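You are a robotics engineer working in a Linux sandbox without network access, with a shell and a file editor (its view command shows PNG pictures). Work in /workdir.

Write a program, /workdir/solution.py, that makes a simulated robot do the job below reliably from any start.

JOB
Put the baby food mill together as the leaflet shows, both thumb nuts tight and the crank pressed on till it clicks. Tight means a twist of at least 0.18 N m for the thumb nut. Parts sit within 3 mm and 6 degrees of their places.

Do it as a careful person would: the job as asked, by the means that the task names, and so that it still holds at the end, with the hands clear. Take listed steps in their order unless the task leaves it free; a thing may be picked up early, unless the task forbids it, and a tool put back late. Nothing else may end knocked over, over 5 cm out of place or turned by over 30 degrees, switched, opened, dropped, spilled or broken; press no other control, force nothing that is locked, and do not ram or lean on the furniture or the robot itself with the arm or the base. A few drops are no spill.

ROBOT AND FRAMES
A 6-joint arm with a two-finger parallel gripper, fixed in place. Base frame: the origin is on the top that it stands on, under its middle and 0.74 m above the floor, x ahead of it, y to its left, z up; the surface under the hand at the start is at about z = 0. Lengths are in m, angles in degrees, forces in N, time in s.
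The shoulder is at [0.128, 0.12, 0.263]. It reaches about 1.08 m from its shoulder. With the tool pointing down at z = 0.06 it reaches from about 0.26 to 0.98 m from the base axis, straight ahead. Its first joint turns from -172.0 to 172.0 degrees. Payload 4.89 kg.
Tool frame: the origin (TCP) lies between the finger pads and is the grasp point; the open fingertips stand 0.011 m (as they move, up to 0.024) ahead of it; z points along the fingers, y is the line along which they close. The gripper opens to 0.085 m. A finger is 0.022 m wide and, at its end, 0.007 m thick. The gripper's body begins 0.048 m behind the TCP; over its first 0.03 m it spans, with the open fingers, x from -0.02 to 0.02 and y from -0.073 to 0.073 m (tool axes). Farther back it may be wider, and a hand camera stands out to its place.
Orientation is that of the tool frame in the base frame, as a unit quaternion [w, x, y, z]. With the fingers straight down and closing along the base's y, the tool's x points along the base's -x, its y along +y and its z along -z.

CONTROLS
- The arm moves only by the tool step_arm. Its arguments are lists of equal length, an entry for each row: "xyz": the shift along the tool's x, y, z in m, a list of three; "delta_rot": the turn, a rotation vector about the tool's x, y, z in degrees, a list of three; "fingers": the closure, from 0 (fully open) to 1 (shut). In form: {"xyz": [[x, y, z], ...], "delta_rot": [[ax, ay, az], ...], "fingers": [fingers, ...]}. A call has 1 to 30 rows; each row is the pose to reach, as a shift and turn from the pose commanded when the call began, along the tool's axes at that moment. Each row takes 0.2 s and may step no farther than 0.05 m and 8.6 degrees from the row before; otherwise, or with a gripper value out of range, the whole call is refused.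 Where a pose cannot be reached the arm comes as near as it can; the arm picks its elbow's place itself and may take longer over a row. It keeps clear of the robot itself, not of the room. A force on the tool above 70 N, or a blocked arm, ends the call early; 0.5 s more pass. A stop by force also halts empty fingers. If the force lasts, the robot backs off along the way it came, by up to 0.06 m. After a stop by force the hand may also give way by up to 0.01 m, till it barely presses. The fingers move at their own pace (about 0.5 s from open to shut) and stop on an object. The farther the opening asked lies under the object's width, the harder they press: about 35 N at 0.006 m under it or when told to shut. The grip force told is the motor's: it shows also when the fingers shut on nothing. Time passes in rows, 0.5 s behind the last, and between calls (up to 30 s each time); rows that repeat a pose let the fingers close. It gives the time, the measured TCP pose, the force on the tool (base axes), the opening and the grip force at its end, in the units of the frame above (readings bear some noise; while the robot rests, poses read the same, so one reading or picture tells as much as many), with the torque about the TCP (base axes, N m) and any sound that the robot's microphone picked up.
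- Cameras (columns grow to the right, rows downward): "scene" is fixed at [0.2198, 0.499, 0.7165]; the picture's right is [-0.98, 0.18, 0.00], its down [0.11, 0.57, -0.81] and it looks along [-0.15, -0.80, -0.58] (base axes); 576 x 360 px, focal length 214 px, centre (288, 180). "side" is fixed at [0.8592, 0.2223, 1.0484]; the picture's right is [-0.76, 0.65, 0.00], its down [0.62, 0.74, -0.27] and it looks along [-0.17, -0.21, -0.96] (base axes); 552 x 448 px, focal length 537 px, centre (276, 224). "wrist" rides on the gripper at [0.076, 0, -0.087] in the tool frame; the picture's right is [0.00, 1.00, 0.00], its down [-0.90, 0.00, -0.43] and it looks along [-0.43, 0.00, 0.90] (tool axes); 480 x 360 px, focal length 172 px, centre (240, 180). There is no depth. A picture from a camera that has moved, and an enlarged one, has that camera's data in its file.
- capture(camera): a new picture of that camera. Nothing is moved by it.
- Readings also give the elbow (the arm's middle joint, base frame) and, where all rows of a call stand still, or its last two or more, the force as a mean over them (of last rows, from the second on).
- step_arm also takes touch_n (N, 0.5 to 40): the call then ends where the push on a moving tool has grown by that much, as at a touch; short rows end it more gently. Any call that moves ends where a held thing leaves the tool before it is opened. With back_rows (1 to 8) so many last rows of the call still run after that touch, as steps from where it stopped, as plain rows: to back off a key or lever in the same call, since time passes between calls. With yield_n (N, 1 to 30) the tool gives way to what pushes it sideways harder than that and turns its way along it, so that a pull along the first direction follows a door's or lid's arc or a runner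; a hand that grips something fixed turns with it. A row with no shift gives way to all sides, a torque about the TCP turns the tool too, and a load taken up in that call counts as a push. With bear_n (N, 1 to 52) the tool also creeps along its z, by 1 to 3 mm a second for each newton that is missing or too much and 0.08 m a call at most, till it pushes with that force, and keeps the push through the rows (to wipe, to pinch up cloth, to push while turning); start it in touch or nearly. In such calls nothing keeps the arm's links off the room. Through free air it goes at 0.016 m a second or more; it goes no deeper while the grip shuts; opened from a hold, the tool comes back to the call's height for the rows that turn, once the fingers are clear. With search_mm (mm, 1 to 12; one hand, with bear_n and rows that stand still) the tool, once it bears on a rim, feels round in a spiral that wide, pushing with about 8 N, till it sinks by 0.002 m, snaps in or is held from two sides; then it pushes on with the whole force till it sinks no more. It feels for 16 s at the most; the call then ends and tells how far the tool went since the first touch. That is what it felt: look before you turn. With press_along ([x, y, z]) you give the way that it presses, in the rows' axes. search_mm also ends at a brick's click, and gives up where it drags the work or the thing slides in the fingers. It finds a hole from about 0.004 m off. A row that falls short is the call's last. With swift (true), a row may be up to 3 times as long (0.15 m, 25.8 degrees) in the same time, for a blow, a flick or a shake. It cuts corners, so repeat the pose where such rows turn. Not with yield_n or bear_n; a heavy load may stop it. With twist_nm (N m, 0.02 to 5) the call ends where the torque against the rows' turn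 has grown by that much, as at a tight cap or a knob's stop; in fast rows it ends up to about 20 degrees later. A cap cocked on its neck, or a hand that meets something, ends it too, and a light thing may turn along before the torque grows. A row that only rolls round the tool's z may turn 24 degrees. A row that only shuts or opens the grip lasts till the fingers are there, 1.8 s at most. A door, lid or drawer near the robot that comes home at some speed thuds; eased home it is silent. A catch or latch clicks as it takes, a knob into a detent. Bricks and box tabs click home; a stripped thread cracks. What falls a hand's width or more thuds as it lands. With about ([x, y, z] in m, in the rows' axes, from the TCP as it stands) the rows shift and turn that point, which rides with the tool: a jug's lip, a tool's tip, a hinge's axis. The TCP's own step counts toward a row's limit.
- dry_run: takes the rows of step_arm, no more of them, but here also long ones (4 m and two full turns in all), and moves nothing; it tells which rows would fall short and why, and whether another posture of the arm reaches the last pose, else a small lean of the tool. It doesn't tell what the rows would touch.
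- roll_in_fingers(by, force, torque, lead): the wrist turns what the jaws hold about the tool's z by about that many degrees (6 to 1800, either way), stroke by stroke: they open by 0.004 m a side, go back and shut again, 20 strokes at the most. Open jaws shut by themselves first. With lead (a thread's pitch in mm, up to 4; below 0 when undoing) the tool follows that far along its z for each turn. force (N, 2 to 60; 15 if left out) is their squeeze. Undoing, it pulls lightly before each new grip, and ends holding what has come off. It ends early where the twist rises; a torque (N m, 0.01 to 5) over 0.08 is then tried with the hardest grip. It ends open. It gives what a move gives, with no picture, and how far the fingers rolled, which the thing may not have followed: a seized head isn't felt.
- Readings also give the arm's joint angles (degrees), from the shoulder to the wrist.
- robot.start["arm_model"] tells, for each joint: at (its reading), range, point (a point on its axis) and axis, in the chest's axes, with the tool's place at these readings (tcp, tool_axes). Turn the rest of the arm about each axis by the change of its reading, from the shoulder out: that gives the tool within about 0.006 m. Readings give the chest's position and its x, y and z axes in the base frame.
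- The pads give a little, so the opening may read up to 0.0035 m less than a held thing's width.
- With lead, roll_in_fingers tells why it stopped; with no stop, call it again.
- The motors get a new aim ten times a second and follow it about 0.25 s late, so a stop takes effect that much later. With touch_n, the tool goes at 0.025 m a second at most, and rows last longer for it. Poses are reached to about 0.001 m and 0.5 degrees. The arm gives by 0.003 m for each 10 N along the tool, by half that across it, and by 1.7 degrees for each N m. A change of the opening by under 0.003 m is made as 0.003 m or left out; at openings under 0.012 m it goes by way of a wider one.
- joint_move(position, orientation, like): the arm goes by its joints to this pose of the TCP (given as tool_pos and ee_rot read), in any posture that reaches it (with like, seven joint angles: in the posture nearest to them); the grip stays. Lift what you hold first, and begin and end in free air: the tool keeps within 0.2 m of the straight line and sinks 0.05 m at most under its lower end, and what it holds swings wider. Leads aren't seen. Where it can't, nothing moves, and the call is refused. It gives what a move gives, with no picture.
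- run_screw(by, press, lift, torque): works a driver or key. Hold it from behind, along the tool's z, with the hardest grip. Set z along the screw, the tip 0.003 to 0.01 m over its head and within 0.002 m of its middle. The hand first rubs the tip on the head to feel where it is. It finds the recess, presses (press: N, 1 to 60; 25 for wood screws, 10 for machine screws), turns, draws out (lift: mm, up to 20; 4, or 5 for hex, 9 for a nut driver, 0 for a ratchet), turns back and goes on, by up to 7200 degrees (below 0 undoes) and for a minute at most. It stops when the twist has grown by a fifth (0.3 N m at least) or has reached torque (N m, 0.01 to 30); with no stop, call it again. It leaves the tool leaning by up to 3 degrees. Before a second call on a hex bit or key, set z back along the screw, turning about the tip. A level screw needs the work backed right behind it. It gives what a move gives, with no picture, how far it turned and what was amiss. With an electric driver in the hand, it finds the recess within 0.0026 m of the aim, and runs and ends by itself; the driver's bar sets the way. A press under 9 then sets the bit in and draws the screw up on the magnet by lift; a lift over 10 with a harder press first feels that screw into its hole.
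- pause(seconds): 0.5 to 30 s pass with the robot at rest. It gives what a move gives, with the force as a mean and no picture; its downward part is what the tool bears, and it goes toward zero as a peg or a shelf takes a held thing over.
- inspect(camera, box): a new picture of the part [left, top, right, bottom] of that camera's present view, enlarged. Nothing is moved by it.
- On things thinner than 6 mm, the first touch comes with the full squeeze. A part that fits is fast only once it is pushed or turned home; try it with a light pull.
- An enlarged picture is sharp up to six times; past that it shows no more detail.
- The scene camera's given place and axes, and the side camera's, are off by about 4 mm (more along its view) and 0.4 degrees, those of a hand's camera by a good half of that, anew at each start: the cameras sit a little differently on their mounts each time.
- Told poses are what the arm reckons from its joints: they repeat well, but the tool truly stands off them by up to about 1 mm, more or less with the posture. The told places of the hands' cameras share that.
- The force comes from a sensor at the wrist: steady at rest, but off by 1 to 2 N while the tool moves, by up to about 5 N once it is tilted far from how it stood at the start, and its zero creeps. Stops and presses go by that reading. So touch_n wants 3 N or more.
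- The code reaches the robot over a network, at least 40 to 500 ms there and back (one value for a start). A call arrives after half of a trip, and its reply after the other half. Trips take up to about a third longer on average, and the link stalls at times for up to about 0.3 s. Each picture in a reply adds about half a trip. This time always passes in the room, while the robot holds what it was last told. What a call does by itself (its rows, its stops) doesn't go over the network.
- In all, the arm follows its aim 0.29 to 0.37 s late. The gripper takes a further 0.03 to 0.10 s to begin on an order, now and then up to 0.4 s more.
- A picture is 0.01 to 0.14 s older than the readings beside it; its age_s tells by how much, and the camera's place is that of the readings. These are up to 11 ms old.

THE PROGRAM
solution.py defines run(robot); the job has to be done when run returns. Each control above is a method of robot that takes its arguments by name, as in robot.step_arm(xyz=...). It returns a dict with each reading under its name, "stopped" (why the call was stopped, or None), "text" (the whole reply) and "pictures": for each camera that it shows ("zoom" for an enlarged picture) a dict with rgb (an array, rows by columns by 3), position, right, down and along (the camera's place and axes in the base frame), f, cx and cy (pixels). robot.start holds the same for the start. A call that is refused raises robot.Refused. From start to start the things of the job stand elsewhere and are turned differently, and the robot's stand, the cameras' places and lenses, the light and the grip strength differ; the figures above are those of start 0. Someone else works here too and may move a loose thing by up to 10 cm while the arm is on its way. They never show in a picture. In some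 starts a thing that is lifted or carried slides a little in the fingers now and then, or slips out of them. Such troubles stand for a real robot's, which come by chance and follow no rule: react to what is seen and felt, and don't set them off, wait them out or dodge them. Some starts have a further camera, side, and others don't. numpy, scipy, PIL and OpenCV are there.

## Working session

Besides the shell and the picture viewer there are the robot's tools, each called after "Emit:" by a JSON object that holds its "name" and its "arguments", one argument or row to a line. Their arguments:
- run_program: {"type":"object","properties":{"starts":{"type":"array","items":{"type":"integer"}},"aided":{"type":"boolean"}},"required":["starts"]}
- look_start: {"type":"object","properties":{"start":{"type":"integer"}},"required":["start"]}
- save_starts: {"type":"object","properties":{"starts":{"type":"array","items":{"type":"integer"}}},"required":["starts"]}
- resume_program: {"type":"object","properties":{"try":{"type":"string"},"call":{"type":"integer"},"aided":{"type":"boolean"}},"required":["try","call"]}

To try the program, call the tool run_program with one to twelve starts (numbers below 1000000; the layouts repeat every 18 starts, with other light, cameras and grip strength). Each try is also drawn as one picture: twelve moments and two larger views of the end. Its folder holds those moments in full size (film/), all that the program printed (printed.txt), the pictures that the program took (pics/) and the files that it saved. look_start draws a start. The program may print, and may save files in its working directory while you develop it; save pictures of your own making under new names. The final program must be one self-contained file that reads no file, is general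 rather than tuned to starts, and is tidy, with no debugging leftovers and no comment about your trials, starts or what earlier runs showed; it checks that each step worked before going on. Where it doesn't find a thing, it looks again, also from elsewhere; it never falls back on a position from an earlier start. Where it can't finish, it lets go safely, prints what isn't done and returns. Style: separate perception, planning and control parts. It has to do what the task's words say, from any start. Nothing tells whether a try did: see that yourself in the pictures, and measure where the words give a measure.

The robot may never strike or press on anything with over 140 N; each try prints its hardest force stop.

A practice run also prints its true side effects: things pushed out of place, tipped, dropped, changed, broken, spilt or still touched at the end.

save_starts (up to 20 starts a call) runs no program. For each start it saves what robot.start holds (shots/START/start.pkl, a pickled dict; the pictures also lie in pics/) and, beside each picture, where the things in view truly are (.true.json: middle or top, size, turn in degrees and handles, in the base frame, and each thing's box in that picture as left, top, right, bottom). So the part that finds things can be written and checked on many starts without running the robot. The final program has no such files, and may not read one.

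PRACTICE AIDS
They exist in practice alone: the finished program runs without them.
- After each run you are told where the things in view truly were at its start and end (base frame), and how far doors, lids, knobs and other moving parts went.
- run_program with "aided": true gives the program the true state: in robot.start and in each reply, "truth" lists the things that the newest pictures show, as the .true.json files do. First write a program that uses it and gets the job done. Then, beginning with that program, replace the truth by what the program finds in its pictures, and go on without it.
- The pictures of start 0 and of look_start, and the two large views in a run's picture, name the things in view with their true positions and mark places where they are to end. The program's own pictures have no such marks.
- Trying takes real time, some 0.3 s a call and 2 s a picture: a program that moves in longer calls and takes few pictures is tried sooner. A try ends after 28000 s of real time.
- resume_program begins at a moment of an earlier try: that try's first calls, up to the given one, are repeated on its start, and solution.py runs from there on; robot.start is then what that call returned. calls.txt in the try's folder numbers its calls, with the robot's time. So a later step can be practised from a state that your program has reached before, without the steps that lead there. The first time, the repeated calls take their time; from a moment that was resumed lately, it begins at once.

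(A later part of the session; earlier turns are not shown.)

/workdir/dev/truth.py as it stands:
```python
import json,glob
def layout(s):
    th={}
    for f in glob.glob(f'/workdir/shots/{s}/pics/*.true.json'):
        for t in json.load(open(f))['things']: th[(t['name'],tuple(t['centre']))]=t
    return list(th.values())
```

```bash
cd /workdir/dev && ls && wc -l src/*.py && cat world.py && cat t19.py
```

```text
a.png
b.png
brief.py
build.sh
calls.py
cals.pkl
cals2.pkl
col.py
dims.py
e.py
e1.py
e2.py
e3.py
footer.py
g.py
l.sh
leaf.py
lib.py
list.py
m.py
m_scene0.png
m_scene1.png
m_side0.png
m_side1.png
m_wrist0.png
m_wrist1.png
mont.py
nutfit.py
o
old_fit.py
pads.py
pads2.py
pads3.py
rum.py
s.sh
seaterr.py
src
sub.py
t1.py
t10.py
t11.py
t12.py
t13.py
t14.py
t15.py
t16.py
t17.py
t18.py
t19.py
t2.py
t3.py
t4.py
t5.py
t6.py
t7.py
t8.py
t9.py
t_find.py
truth.py
world.py
x1.py
x2.py
x3.py
xd.py
xlib.py
  200 src/10_geometry.py
  284 src/20_parts.py
  197 src/30_fit.py
  124 src/35_find.py
  124 src/37_rummage.py
  181 src/40_eyes.py
  243 src/50_plan.py
  112 src/60_arm.py
  372 src/70_job.py
 1837 total
from rum import *
from rum import _p
from truth import layout
NAMES={'pot':POT,'hopper':HOPPER,'disc':DISC,'paddle':PADDLE,'sleeve':SLEEVE,'bar':BAR,'nut':NUT,'crank':CRANK,'leaflet':LEAFLET}
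LEAF={2:([.315,-.159],131),11:([.432,-.27],135)}
def world(s):
    L=Linkage(pickle.load(open(f'/workdir/shots/{s}/start.pkl','rb'))); things=[]
    for t in layout(s):
        k=NAMES[t['name'].split()[-1]]; rest=k.rests[1 if k is CRANK and t['centre'][2]<.015 else 0]
        things.append(Thing(k,shift(*t['centre'][:2])@turn(Z,t['yaw'])@(rest if k is not LEAFLET else np.eye(4))))
    if not any(t.kind is LEAFLET for t in things):
        c,y=LEAF.get(s,([.42,-.2],135)); things.append(Thing(LEAFLET,shift(*c)@turn(Z,y)))
    return L,things,[t.middle for t in things if t.kind is not LEAFLET]
def plan(L,things,corners,part,step,mill,hops=5):
    seats=[mill.pose@shift(*np.array(step.seat)*MM)@turn(Z,y) for y in step.yaws]; moves=[]; pose=part.pose
    for i in range(hops):
        P=Planner(L,[t for t in things if t is not part],corners); m=P.transfer(Thing(part.kind,pose),seats,step.clear)
        if not m: return None
        moves.append((m,P)); pose=m.goal
        if m.final: return moves
def advance(things,part,step,mill):
    things.remove(part); mill.kind=Kind('mill',mill.kind.mesh.joined(step.kind.mesh,shift(*np.array(step.seat)*MM)),180)
from world import *
for s in range(18):
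    L,things,corners=world(s); mill=[t for t in things if t.kind is POT][0]; out='%2d n%d'%(s,len(things))
    for step in STEPS:
        parts=[t for t in things if t.kind is step.kind]
        if not parts: out+=' ??'; continue
        part=min(parts,key=lambda t:norm(t.middle-mill.middle)); r=plan(L,things,corners,part,step,mill)
        if not r: out+=' | %s NONE'%step.kind.name
        else:
            m,P=r[0]; tool=m.start@m.grasp.tool; low=min(min(a[2],b[2])-rad for a,b,rad in L.posture(tool).limbs[3:6])
            out+=' | %d t%2.0f s%4.1f l%.2f'%(len(r),180-tilt_of(tool),P.slack(tool,m.grasp.width+SPARE_GAP)*1e3,low)
        advance(things,part,step,mill)
    print(out,flush=True)
```

```bash
cd /workdir/dev && cat src/50_plan.py
```

```text
# =====================================================================================
# Planning: postures, clearances, paths and grasps
# =====================================================================================

BACK_OFF = 0.06
LIFT = 0.035
MOST_SLANT = 63
FURNITURE = 0.195
BRIM = 0.07


@dataclass
class Posture:
    bearing: float
    stretch: float
    roll: float
    swerve: float
    limbs: list


@dataclass
class Move:
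    """A part is taken with a grasp from its start pose to a goal, which may be its final one."""

    start: np.ndarray
    grasp: Grasp
    goal: np.ndarray
    final: bool


class Linkage:
    """The arm's links, for the posture (elbow up) in which it holds the tool at a pose."""

    FULL_STRETCH = 0.985

    def __init__(self, start):
        model = start["arm_model"]
        base, shoulder, _, elbow, wrist, knuckle, flange = np.array(model["point"])
        side, link_axis, tool_axis = np.array(model["axis"])[[1, 5, 6]]
        self.base = base + start["chest position"]
        self.offsets = [(point - base) @ side for point in (shoulder, elbow, knuckle)]
        self.upper, self.fore = norm(np.cross([elbow - shoulder, wrist - elbow], side))
        self.link = abs((flange - knuckle) @ link_axis)
        self.hand = (model["tcp"] - knuckle) @ tool_axis

    def posture(self, tool):
        along = tool[:3, 2]
        hub = tool[:3, 3] - self.hand * along
        x, y, _ = hub - self.base
        bearing = np.arctan2(y, x) - np.arcsin(min(1.0, self.offsets[2] / np.hypot(x, y)))
        out = np.array([np.cos(bearing), np.sin(bearing), 0])
        side = np.cross(Z, out)
        link = unit(np.cross(along, side))
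        wrist = hub - self.link * link - self.offsets[2] * side
        span = norm(wrist - self.base)
        bend = np.arccos(np.clip((self.upper ** 2 + span ** 2 - self.fore ** 2) / (2 * self.upper * span), -1, 1))
        rise = np.arctan2(wrist[2] - self.base[2], (wrist - self.base) @ out) + bend
        elbow = self.base + self.upper * (np.cos(rise) * out + np.sin(rise) * Z)
        limbs = [(self.base, self.base + 0.165 * side, 0.062),
                 (self.base + self.offsets[0] * side, elbow + self.offsets[0] * side, 0.056),
                 (elbow, elbow + self.offsets[0] * side, 0.075),
                 (elbow + self.offsets[1] * side, wrist + self.offsets[1] * side, 0.047),
                 (wrist - 0.01 * side, wrist + self.offsets[2] * side, 0.048),
                 (hub - (self.link + 0.02) * link, hub, 0.048),
                 (hub - 0.02 * along, hub + 0.11 * along, 0.048)]
        roll = np.degrees(np.arctan2(np.cross(tool[:3, 0], link) @ along, -link @ tool[:3, 0]))
        swerve = np.degrees(np.arcsin(abs(along @ side)))
        return Posture(np.degrees(bearing), span / (self.upper + self.fore), roll, swerve, limbs)

    def tool_at(self, bearing, reach, rise, attitude):
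        """The tool's pose with the first joint at a bearing and the wrist's hub that far out and up from the shoulder."""
        return shift(*self.base) @ turn(Z, bearing) @ shift(reach, self.offsets[2], rise) @ attitude @ shift(z=self.hand)

    def within_reach(self, tool):
        """The pose, drawn in toward the base as far as the arm needs."""
        inward = shift(*unit((self.base - tool[:3, 3]) * [1, 1, 0]) * 0.004)
        for _ in range(150):
            if self.posture(tool).stretch <= self.FULL_STRETCH:
                break
            tool = inward @ tool
        return tool

    def vantage(self, point, distance, yaw=0.0, tilt=5.0):
        """A pose of the tool from which the camera has a point in the clear part of its picture."""
        tool = turn(Z, heading(point) + yaw) @ turn(Y, tilt) @ DOWN
        sight = apply(tool @ MOUNT, distance * unit(np.array([0, -0.2, 1])))
        return self.within_reach(placed(tool, point - sight))


class Planner:
    """Plans among the things as they stand now. Slack is the room to spare beyond each body's own margin.

    Corners are places known to be on the table. Farther than a brim beyond them, furniture may stand above its top.
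    """

    def __init__(self, linkage, things, corners):
        self.linkage, self.corners = linkage, corners
        self.points = np.concatenate([thing.cloud for thing in things] + [[[0, 0, -1.0]]])
        self.tree = cKDTree(self.points)
        known = [*corners, *self.points[self.points[:, 2] < 0.01], *(linkage.base + 0.12 * np.array([X, Y, -X, -Y]))]
        self.bounds = ConvexHull(np.array(known)[:, :2]).equations
        self.costs = {}

    def too_low(self, a, b, radius):
        """Whether a link would come too near the table or the furniture round it."""
        points = np.linspace(a, b, 7)
        beyond = (points[:, :2] @ self.bounds[:, :2].T + self.bounds[:, 2]).max(1) + radius > BRIM
        return (points[:, 2] - radius < np.where(beyond, FURNITURE, 0.015)).any()

    def slack(self, tool, gap, load=None):
        """The least slack of hand, arm and load to the things; -1 if any of them would be too near the table."""
        spans = np.array(finger_spans(gap) + BODY_SPANS) * MM
        margins = np.array([0.002] * 6 + [0.006] * 3)
        centres, halves = spans.mean(2), np.ptp(spans, axis=2) / 2
        if (apply(tool, centres)[:, 2] - halves @ np.abs(tool[2, :3]) < margins - 0.0012).any():
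            return -1.0
        local = apply(inverse(tool), self.points)
        local = local[norm(local - [0.01, 0, -0.06]) < 0.17]
        gaps = norm(np.maximum(np.abs(local[:, None] - centres) - halves, 0)) - margins
        least = gaps.min(initial=0.04)
        for a, b, radius in self.linkage.posture(tool).limbs:
            if min(a[2], b[2]) < radius + FURNITURE and self.too_low(a, b, radius):
                return -1.0
            points = self.points[self.points[:, 2] > min(a[2], b[2]) - radius - 0.06] - a
            share = np.clip(points @ (b - a) / norm(b - a) ** 2, 0, 1)
            least = min(least, norm(points - share[:, None] * (b - a)).min(initial=1) - radius - 0.012)
        if load is not None:
            carried = apply(tool @ load.pose, load.kind.cloud[::2])
            least = min(least, self.tree.query(carried, distance_upper_bound=0.05)[0].min() - 0.003,
                        carried[:, 2].min())
        return float(least)

    def arch(self, start, goal, height):
        """Three runs of poses: up from the start to a height, across with the wrist unwinding, and down to the goal."""
        def line(a, b):
            return [between(a, b, share) for share in np.linspace(0, 1, int(strides(a, b, 0.02, 6)) + 2)]

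        tops = [self.linkage.within_reach(placed(pose, [*pose[:2, 3], max(height, pose[2, 3])])) for pose in (start, goal)]
        rolls = [self.linkage.posture(pose).roll for pose in tops]
        unrolled = [pose @ turn(Z, -roll) for pose, roll in zip(tops, rolls)]
        bearings = np.unwrap([heading(pose[:3, 3]) for pose in tops], period=360)
        ahead = [turn(Z, -bearing) @ pose for pose, bearing in zip(unrolled, bearings)]
        count = int(max(strides(*unrolled, 0.02, 6), abs(rolls[1] - rolls[0]) / 6)) + 2
        across = [turn(Z, np.interp(share, (0, 1), bearings)) @ between(*ahead, share)
                  @ turn(Z, np.interp(share, (0, 1), rolls)) for share in np.linspace(0, 1, count)]
        return [[self.linkage.within_reach(pose) for pose in run] for run in (line(start, tops[0]), across, line(tops[1], goal))]

    def path(self, start, goal, gap, load=None, lowest=0.0):
        """The lowest clear way between two poses of the tool that crosses over at a given height or above."""
        floor = min(0.0, self.slack(start, gap, load), self.slack(goal, gap, load)) - 0.002
        best, best_slack = None, floor
        for height in np.arange(np.clip(min(start[2, 3], goal[2, 3]), lowest, 0.5), 0.53, 0.03):
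            up, across, down = self.arch(start, goal, height)
            if any(self.slack(pose, gap, load) < floor for pose in up + down):
                continue
            least = min(self.slack(pose, gap, load) for pose in across)
            if least > best_slack + 0.002:
                best, best_slack = up + across + down, least
            if least > 0.022:
                break
        if best is None:
            raise Mishap("no clear way for the arm")
        return best

    def cost(self, tool, width, rise):
        """How awkward it is to come to a grasp along the fingers and to lift from it; infinite if it can't be done."""
        if tool[2, 2] > -np.cos(np.radians(MOST_SLANT)):
            return np.inf
        key = np.round(tool[:3] * [50, 50, 50, 500]).astype(int).tobytes()
        if key not in self.costs:
            self.costs[key] = self.reckon_cost(tool, width, rise)
        return self.costs[key]

    def reckon_cost(self, tool, width, rise):
        poses = [tool, tool @ shift(z=-BACK_OFF / 2), tool @ shift(z=-BACK_OFF), shift(z=rise) @ tool]
        postures = [self.linkage.posture(pose) for pose in poses]
        stretch, roll = max(posture.stretch for posture in postures), abs(postures[0].roll)
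        if stretch > Linkage.FULL_STRETCH or roll > 165 or postures[0].swerve > 62:
            return np.inf
        least = 1.0
        for pose in poses:
            least = min(least, self.slack(pose, width + SPARE_GAP))
            if least < 0:
                return np.inf
        return 3 * ramp(-least, -0.012, 0) + 3 * ramp(stretch, 0.94, 0.985) + (roll / 110) ** 2

    def free_spots(self, thing, count=6):
        """Clear spots for setting a part down, best first, between the corners."""
        spots = np.array([a + share * (b - a) for a, b in itertools.combinations(self.corners, 2)
                          for share in np.linspace(0, 1, 9)]) * [1, 1, 0]
        room = cKDTree(self.points * [1, 1, 0]).query(spots)[0] - thing.kind.size / 2
        merit = np.minimum(room, 0.10) - 0.4 * np.abs(norm(spots) - 0.76)
        chosen = []
        for spot in spots[room > 0.01][np.argsort(-merit[room > 0.01])]:
            if len(chosen) < count and all(norm(spot - other) > 0.06 for other in chosen):
                chosen.append(spot)
        return chosen

    def rests(self, thing):
        """For one free spot after another, the poses in which a part can be set down; at last, also as it lies now."""
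        choices = thing.kind.rests, thing.kind.rests + [thing.kind.grounded(thing.pose)]
        for ways, spot in itertools.product(choices, self.free_spots(thing)):
            yield [shift(*spot) @ turn(Z, yaw) @ way for way in ways for yaw in range(0, 360, 30)]

    def transfer(self, thing, seats, rise):
        """The next move of a part toward one of the seats: to the seat, or to a rest from which to take it anew."""
        grasps, guises = thing.kind.grasps, thing.kind.guises(thing.pose)
        own = np.array([grasp.cost for grasp in grasps])

        def costs_at(poses):
            return np.array([[self.cost(pose @ grasp.tool, grasp.width, LIFT) for grasp in grasps] for pose in poses])

        picking = costs_at(guises)[:, None] + own
        seating = np.array([[self.cost(seat @ grasp.tool, grasp.width, rise) if grasp.true else np.inf
                             for grasp in grasps] for seat in seats])
        for rests in itertools.chain([[]], self.rests(thing) if np.isfinite(picking).any() else []):
            resting, onward = costs_at(rests).reshape(-1, len(grasps)), seating
            for _ in range(3):
                leaving = (resting + own + onward.min(0)).min(1)
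                onward = np.concatenate([seating, resting + leaving[:, None] + 6])
            total = picking + onward
            if np.isfinite(total).any():
                guise, goal, grasp = np.unravel_index(total.argmin(), total.shape)
                return Move(guises[guise], grasps[grasp], (seats + rests)[goal], goal < len(seats))
        return None

    def parking(self, held, tool, width):
        """The handiest pose in which to set down a part that is in the fingers, upright if that can be."""
        for rests in self.rests(Thing(held.kind, tool @ held.pose)):
            costs = [self.cost(rest @ inverse(held.pose), width, LIFT) + tilt_of(rest) / 10 for rest in rests]
            if np.isfinite(costs).any():
                return rests[np.argmin(costs)]
        raise Mishap(f"there is no place to set the {held.kind.name} down")

    def upright_tool(self, pose, height, width, yaws):
        """The handiest pose of the tool straight over a part, with the fingertips at a height (m) above its foot."""
        level = shift(*pose[:3, 3]) @ turn(Z, heading(pose[:3, 0]))
        tools = [level @ shift(z=height + fingertip(width)) @ turn(Z, yaw) @ DOWN for yaw in yaws]
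        costs = [self.cost(tool, width, LIFT) for tool in tools]
        if not np.isfinite(costs).any():
            raise Mishap("the hand has no room over the mill")
        return tools[np.argmin(costs)]
```

```bash
cd /workdir/dev && cat src/70_job.py
```

```text
# =====================================================================================
# The job: keeping track of the things, handling them, and the leaflet's steps
# =====================================================================================

LOOSE_PARTS = (HOPPER, DISC, BAR, CRANK, PADDLE, SLEEVE, NUT, NUT)
ATTEMPTS = 12
SEARCHES = 2
TIGHT = 0.25
PITCH = 1.0
ASIDES = ((0, 0), (-0.7, -0.4), (0.8, 0), (0, 0.9), (0, -1), (-1.5, 0.4), (1.5, -0.9), (1.3, 1.2), (-1.5, -1.3))
PRESSES = (12, 20, 28, 36, 44, 52)


class Scout:
    """Takes the hand about among the things, and looks for those whose places are not known."""

    def __init__(self, arm, eyes, linkage):
        self.arm, self.eyes, self.linkage = arm, eyes, linkage
        self.corners = []
        self.searches = collections.Counter()

    def planner(self, but=None):
        return Planner(self.linkage, [thing for thing in self.eyes.things if thing is not but], self.corners)

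    def travel(self, goal):
        """Go to a pose, high enough to pass over any thing whose place is not known."""
        gap = max(self.arm.gap, FULL_GAP * (1 - self.arm.closure))
        lowest = max([thing.kind.mesh.vertices[:, 2].max() + 0.11 for thing in self.eyes.lost], default=0.0)
        self.arm.follow(self.planner().path(self.arm.aim, goal, gap, self.eyes.held, lowest))

    def visit(self, stations):
        """Go to each of the stations at which there is room, with the fingers out of the picture if they are empty."""
        for station in stations:
            if self.planner().slack(station, FULL_GAP, self.eyes.held) > 0:
                if not self.eyes.held:
                    self.arm.set_gap(FULL_GAP)
                self.travel(station)
                yield station

    def search(self, stations, wanted):
        """Look from one station after another until the wanted things are found at rest; gives the views."""
        views = []
        for _ in self.visit(itertools.takewhile(lambda _: set(wanted) & set(self.eyes.lost), stations)):
            views.append(self.eyes.look())
            self.eyes.take_stock(views[-1])
        return views

    def round(self, point, distance):
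        """Stations on three sides of a point."""
        return [self.linkage.vantage(point, distance, yaw, tilt=-8) for yaw in (110, 0, -110)]

    def overlooks(self):
        """Stations high over the table. The wrist looks about first; then the base swings the shoulder backward."""
        bearing = self.linkage.posture(self.arm.aim).bearing
        return [self.linkage.tool_at(bearing + swing, 0.56, 0.57, turn(X, lean) @ turn(Y, 18) @ DOWN)
                for swing in (0, 20, 40, -15, -30, -45) for lean in (0, -30, 30)]

    def sweep(self, bearing):
        """Stations low enough to make out the small parts."""
        return [turn(Z, bearing + offset) @ shift(reach, 0, 0.38) @ DOWN
                for reach, offsets in ((0.76, (-20, -40, 5, 30)), (0.88, (-10, -30, 15))) for offset in offsets]

    def survey(self, mill):
        """Calibrate the camera, then find the tall things from high up and the small ones from lower down."""
        leaflet, parts = Thing(LEAFLET, np.eye(4)), [Thing(kind, np.eye(4)) for kind in LOOSE_PARTS]
        self.eyes.things, self.eyes.lost = [], [leaflet, mill]
        self.arm.follow([placed(self.arm.aim, [*self.arm.aim[:2, 3], 0.5])])
        stations = self.overlooks()
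        if not any(self.eyes.calibrate() for _ in self.visit(stations[:9])):
            raise Mishap("the camera does not make out the fingers")
        self.search(stations, [leaflet, mill])
        if self.eyes.lost:
            raise Mishap(f"the {self.eyes.lost[0].kind.name} is not to be seen")
        self.eyes.lost += parts
        self.search(self.sweep(heading(mill.middle)), parts)
        if mill in self.eyes.things:
            self.eyes.calibrate(mill, [self.eyes.look(mill.cloud) for _ in self.visit(self.round(mill.middle, 0.33))])
        self.corners = [thing.middle for thing in self.eyes.things if thing.kind is not LEAFLET]
        for thing in self.eyes.lost:
            thing.pose = shift(*np.mean(self.corners, axis=0))

    def examine(self, thing, hunch):
        """Look closely, from three sides, for a lost part round the pose that it may have."""
        place = apply(hunch, thing.kind.middle)
        views = [self.eyes.look([place], thing.kind.size / 2 + 0.035) for _ in self.visit(self.round(place, 0.3))]
        if views:
            self.eyes.trace(thing, views, hunch)

    def find(self, thing):
        """Look for a lost thing round where it was last, then all over the table."""
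        place, views = thing.middle * [1, 1, 0], []
        wider = [self.linkage.vantage(apply(turn(Z, offset), place), 0.48) for offset in (-22, 22)]
        wider += [self.linkage.vantage(place * 0.7, 0.55, yaw) for yaw in (60, -60)]
        everywhere = self.sweep(heading(np.mean(self.corners, axis=0)) + 12)
        for stations, radius in ((self.round(place, 0.42), 0.25), (wider, 0.4), (everywhere, 0.58)):
            views += self.search(self.overlooks() if thing.kind is LEAFLET else stations, [thing])
            if not thing.kind.grasps:
                continue
            if thing in self.eyes.things:
                self.eyes.lose(thing)
                self.examine(thing, thing.pose)
                if thing in self.eyes.lost:
                    self.eyes.regain(thing)
            elif views:
                hunches = Rummage(thing.kind, views, self.eyes.things, place).guesses(radius, 3, apart=0.05)
                for hunch in itertools.takewhile(lambda _: thing in self.eyes.lost, hunches):
                    self.examine(thing, hunch)
            if thing in self.eyes.things:
                break

    def check_table(self):
        """Look over the whole table for things that have moved, and find those that are lost, large ones first."""
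        if not self.eyes.lost:
            middle = np.mean([thing.middle for thing in self.eyes.things], axis=0)
            for _ in self.visit([self.linkage.vantage(middle, 0.55, tilt=12)]):
                self.eyes.take_stock(self.eyes.look())
        sought = set()
        while set(self.eyes.lost) - sought:
            things = sorted([thing for thing in self.eyes.lost if thing not in sought], key=lambda thing: -thing.kind.size)
            sought.update(things)
            for thing in things:
                if self.searches[thing] < SEARCHES and not (self.eyes.held and thing.kind.grasps):
                    self.find(thing)
                    self.searches[thing] += thing in self.eyes.lost


class Handler:
    """Takes parts up and sets them down."""

    def __init__(self, arm, eyes, scout):
        self.arm, self.eyes, self.scout = arm, eyes, scout
        self.width = 0.0

    def pick(self, thing, grasp):
        self.width = grasp.width
        self.arm.set_gap(grasp.width + SPARE_GAP)
        self.scout.travel(thing.pose @ grasp.tool @ shift(z=-BACK_OFF))
        self.eyes.expect(thing, 0.005)
        self.arm.follow([thing.pose @ grasp.tool @ shift(z=-0.035)])
        if self.arm.feel(thing.pose @ grasp.tool, 5) > 0.003:
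            raise Mishap(f"the fingers met something on their way to the {thing.kind.name}")
        self.eyes.expect(thing, 0.002)
        if not self.arm.grip(grasp.width):
            self.arm.open(grasp.width + SPARE_GAP)
            raise Mishap(f"the fingers missed the {thing.kind.name}")
        self.eyes.take(thing)
        self.arm.follow([shift(z=LIFT) @ self.arm.aim], 0.015)

    def release(self):
        self.arm.open(self.width + SPARE_GAP)
        self.eyes.let_go()
        self.back_off()

    def back_off(self):
        self.arm.follow([self.scout.linkage.within_reach(self.arm.aim @ shift(z=-BACK_OFF))], 0.02)

    def put_down(self, rest):
        thing = self.eyes.held
        self.scout.travel(shift(z=LIFT) @ rest @ inverse(thing.pose))
        self.eyes.fit_held([self.eyes.look_at_held()])
        self.arm.follow([shift(z=rise) @ rest @ inverse(thing.pose) for rise in (LIFT, 0.012)])
        self.arm.feel(shift(z=-0.003) @ rest @ inverse(thing.pose), 4, (0.003, 0.007))
        self.release()
        thing.pose = rest
        self.eyes.expect(thing, 0.006)

    def fetch(self, part, goals, rise):
        """Take a part in a grasp that suits one of the goals, by way of the table if need be; gives that goal."""
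        for _ in range(7):
            move = self.scout.planner(part).transfer(part, goals, rise)
            if move is None:
                self.make_room(part)
                continue
            part.pose = move.start
            self.pick(part, move.grasp)
            if move.final:
                return move.goal
            self.put_down(move.goal)
        raise Mishap(f"the {part.kind.name} would not be turned")

    def make_room(self, part):
        """Move the nearest loose neighbour of a part that can be taken toward a free spot."""
        distances = {thing: cKDTree(part.cloud).query(thing.cloud)[0].min() for thing in self.eyes.things
                     if thing.kind.grasps and thing is not part}
        for thing in sorted((thing for thing in distances if distances[thing] < 0.07), key=distances.get):
            planner = self.scout.planner(thing)
            for rests in itertools.islice(planner.rests(thing), 2):
                move = planner.transfer(thing, rests, LIFT)
                if move:
                    thing.pose = move.start
                    self.pick(thing, move.grasp)
                    return self.put_down(move.goal)
        raise Mishap(f"there is no way to take the {part.kind.name}")

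    def clear_hand(self):
        """Leave the hand empty and in free air; a part that it still holds is set down on the table."""
        if self.eyes.held and self.arm.hold is not None:
            self.scout.check_table()
            self.put_down(self.scout.planner().parking(self.eyes.held, self.arm.tool, self.width))
        elif self.eyes.held:
            self.eyes.lose(self.eyes.let_go())
        if self.arm.tool[2, 3] < 0.2:
            self.back_off()

    def withdraw(self):
        """Take the hand up, clear of everything; what it still holds is first lowered onto what lies beneath."""
        if self.arm.hold is not None:
            self.arm.feel(shift(z=-self.arm.aim[2, 3]) @ self.arm.aim, 4)
            self.release()
        self.arm.follow([self.scout.linkage.within_reach(placed(self.arm.aim, [*self.arm.aim[:2, 3], 0.42]))])


class Job:
    def __init__(self, robot):
        self.arm = Arm(robot)
        self.eyes = Eyes(robot, self.arm)
        self.scout = Scout(self.arm, self.eyes, Linkage(robot.start))
        self.handler = Handler(self.arm, self.eyes, self.scout)
        self.mill = Thing(POT, np.eye(4))
        self.seated = {POT: np.eye(4)}

    def seats(self, step):
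        """The poses in the mill's frame, one for each yaw, that will do for a step's part."""
        x, y, z = np.array(step.seat) * MM
        dx, dy, _ = self.seated[step.guide][:3, 3]
        return [shift(x + dx, y + dy, z) @ turn(Z, yaw) for yaw in step.yaws]

    def misfit(self, step, seat, pose):
        return step.misfit(self.mill.pose @ seat, pose)

    def over(self, seat, rise):
        """The tool's pose that holds the part a rise above a seat."""
        return shift(z=rise) @ self.mill.pose @ seat @ inverse(self.eyes.held.pose)

    def sight(self, step, seat):
        """Make out the held part and the mill in the same pictures."""
        views = [self.eyes.look(self.mill.cloud), self.eyes.look_at_held()]
        if len(step.holes) > 1:
            holes = apply(self.arm.tool @ self.eyes.held.pose, np.array(step.holes) * MM)
            views += [self.eyes.look([hole, hole - 0.03 * Z], 0.02) for hole in holes]
        if not self.eyes.fit_held(views):
            raise Mishap(f"the {step.kind.name} can't be made out in the fingers")
        self.eyes.fit_mill(views, self.mill, seat[:3, 3])
        if self.scout.planner().slack(self.over(seat, 0), self.handler.width + SPARE_GAP) < -0.003:
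            raise Mishap(f"the {step.kind.name} sits awry in the fingers")

    def lower(self, step, seat):
        """Lower the part past one edge after another and down to its seat; tells whether it got there."""
        top = self.arm.aim
        start = self.over(seat, 0)[2, 3]
        for rise in [edge - 0.008 for edge in step.edges if edge > 0.012] + [-0.003]:
            edges = [edge - rise - 0.001 for edge in (*step.edges, 0.002)]
            self.arm.feel(placed(top, [*top[:2, 3], start + rise]), 12, edges)
            if not self.eyes.fit_held([self.eyes.look_at_held()]):
                return False
            due = shift(z=max(rise, 0)) @ self.mill.pose @ seat
            if step.misfit(due, self.arm.tool @ self.eyes.held.pose, lag=0.002 * (rise > 0)) > 1:
                return False
        return True

    def insert(self, step, seat):
        """Bring the held part down to its seat; where it catches, lift it and come down a little to one side."""
        hover = step.edges[0] + 0.007
        self.scout.travel(self.over(seat, step.clear))
        self.sight(step, seat)
        self.arm.follow([self.over(seat, step.clear), self.over(seat, hover)], 0.02)
        for x, y in ASIDES:
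            self.sight(step, seat)
            holes = apply(self.eyes.held.pose, np.array(step.holes) * MM)
            aside = apply(turn(Z, heading(self.arm.tool[:3, 0])), [x * MM, y * MM, 0])
            self.arm.settle(shift(*aside) @ self.over(seat, hover - 0.003), holes)
            if self.lower(step, seat):
                return
            print(f"the {step.kind.name} caught on its way down")
            self.arm.follow([placed(self.arm.aim, [*self.arm.aim[:2, 3], self.over(seat, hover + 0.002)[2, 3]])], 0.008)
        raise Mishap(f"the {step.kind.name} won't go down")

    def inspect(self, step, part, seat):
        """Make sure, with the hand off it, that the part is at its seat."""
        part.pose = self.mill.pose @ seat
        views = [self.eyes.look(self.mill.cloud), self.eyes.look(part.cloud)]
        self.eyes.fit_mill(views, self.mill, seat[:3, 3])
        self.eyes.fit_seated(views, part, self.mill.pose @ seat)
        if self.misfit(step, seat, part.pose) > 1:
            raise Mishap(f"the {step.kind.name} is not at its seat")

    def tighten(self, step, nut, seat):
        """Screw a thumb nut down from straight above until it is tight."""
        self.arm.set_gap(0.028 + SPARE_GAP)
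        tool = self.scout.planner(nut).upright_tool(nut.pose, 0.0065, 0.028, ANY_YAW)
        self.scout.travel(shift(z=0.016) @ tool)
        self.inspect(step, nut, seat)
        tool = placed(tool, nut.pose[:3, 3] + (0.0065 + fingertip(0.028)) * Z)
        self.arm.settle(shift(z=0.012) @ tool, [[0, 0, 0.02]])
        if self.arm.feel(tool, 5) > 0.003:
            raise Mishap("the fingers met something on their way to the thumb nut")
        tight = self.arm.screw(PITCH, TIGHT)
        self.handler.back_off()
        self.inspect(step, nut, shift(z=-step.travel) @ seat)
        if not tight:
            raise Mishap("the thumb nut did not come tight")

    def press_on(self, step, crank, seat):
        """Press on the crank's hub with the shut fingertips until it clicks."""
        self.arm.set_gap(0.0)
        tool = self.scout.planner(crank).upright_tool(crank.pose, 0.020, 0.0, (0, 180))
        self.scout.travel(shift(z=0.012) @ tool)
        self.arm.settle(shift(z=0.005) @ tool, [[0, 0, 0.02]])
        self.arm.feel(shift(z=-0.003) @ tool, 4, (0.003,))
        self.arm.press(PRESSES)
        self.arm.set_gap(0.04)
        self.handler.back_off()
        self.inspect(step, crank, shift(z=-step.travel) @ seat)
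        if not self.arm.clicked():
            raise Mishap("the crank did not click")

    def join(self, step, part, seat):
        """From now on the part is seen, and kept clear of, as a piece of the mill."""
        seen = inverse(self.mill.pose) @ part.pose
        pose = shift(z=-step.travel) @ between(seat, placed(seat, [*seen[:2, 3], seat[2, 3]]), step.play)
        if len(step.holes) == 1:
            pose = placed(turn(Z, heading(seen[:3, 0])), pose[:3, 3])
        self.eyes.things.remove(part)
        self.seated[step.kind] = pose
        self.mill.kind = Kind("mill", self.mill.kind.mesh.joined(step.kind.mesh, pose), 180)

    def attempt(self, step):
        self.scout.check_table()
        parts = [thing for thing in self.eyes.things if thing.kind is step.kind]
        if not parts or self.mill in self.eyes.lost:
            raise Mishap(f"the {(self.mill if parts else step).kind.name} is not to be seen")
        part = min(parts, key=lambda part: norm(part.middle - self.mill.middle))
        seat = min(self.seats(step), key=lambda seat: self.misfit(step, seat, part.pose))
        if self.misfit(step, seat, part.pose) > 1:
            goal = self.handler.fetch(part, [self.mill.pose @ seat for seat in self.seats(step)], step.clear)
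            seat = inverse(self.mill.pose) @ goal
            self.arm.heard = ""
            self.insert(step, seat)
            self.handler.release()
            self.inspect(step, part, seat)
        if step.kind is NUT:
            self.tighten(step, part, seat)
        if step.kind is CRANK:
            self.press_on(step, part, seat)
        self.join(step, part, seat)

    def do(self, step):
        """Try a step until it is done, each time with an empty hand; tells whether it is."""
        self.scout.searches.clear()
        return persist(step.name, ATTEMPTS, self.handler.clear_hand, lambda: self.attempt(step))


def persist(name, attempts, *actions):
    """Do the actions in turn, and begin again whatever goes wrong; tells whether they went through."""
    for _ in range(attempts):
        try:
            for action in actions:
                action()
            return True
        except Exception as trouble:
            print(f"{name}: {trouble}")
    return False


def run(robot):
    job, left = Job(robot), STEPS
    if persist("looking round", 3, lambda: job.scout.survey(job.mill)):
        left = list(itertools.dropwhile(job.do, STEPS))
    persist("emptying the hand", 3, job.handler.clear_hand)
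    persist("clearing away", 3, job.handler.withdraw)
    print("Not done: " + ", ".join(step.name for step in left) if left else "The mill is put together.")
```

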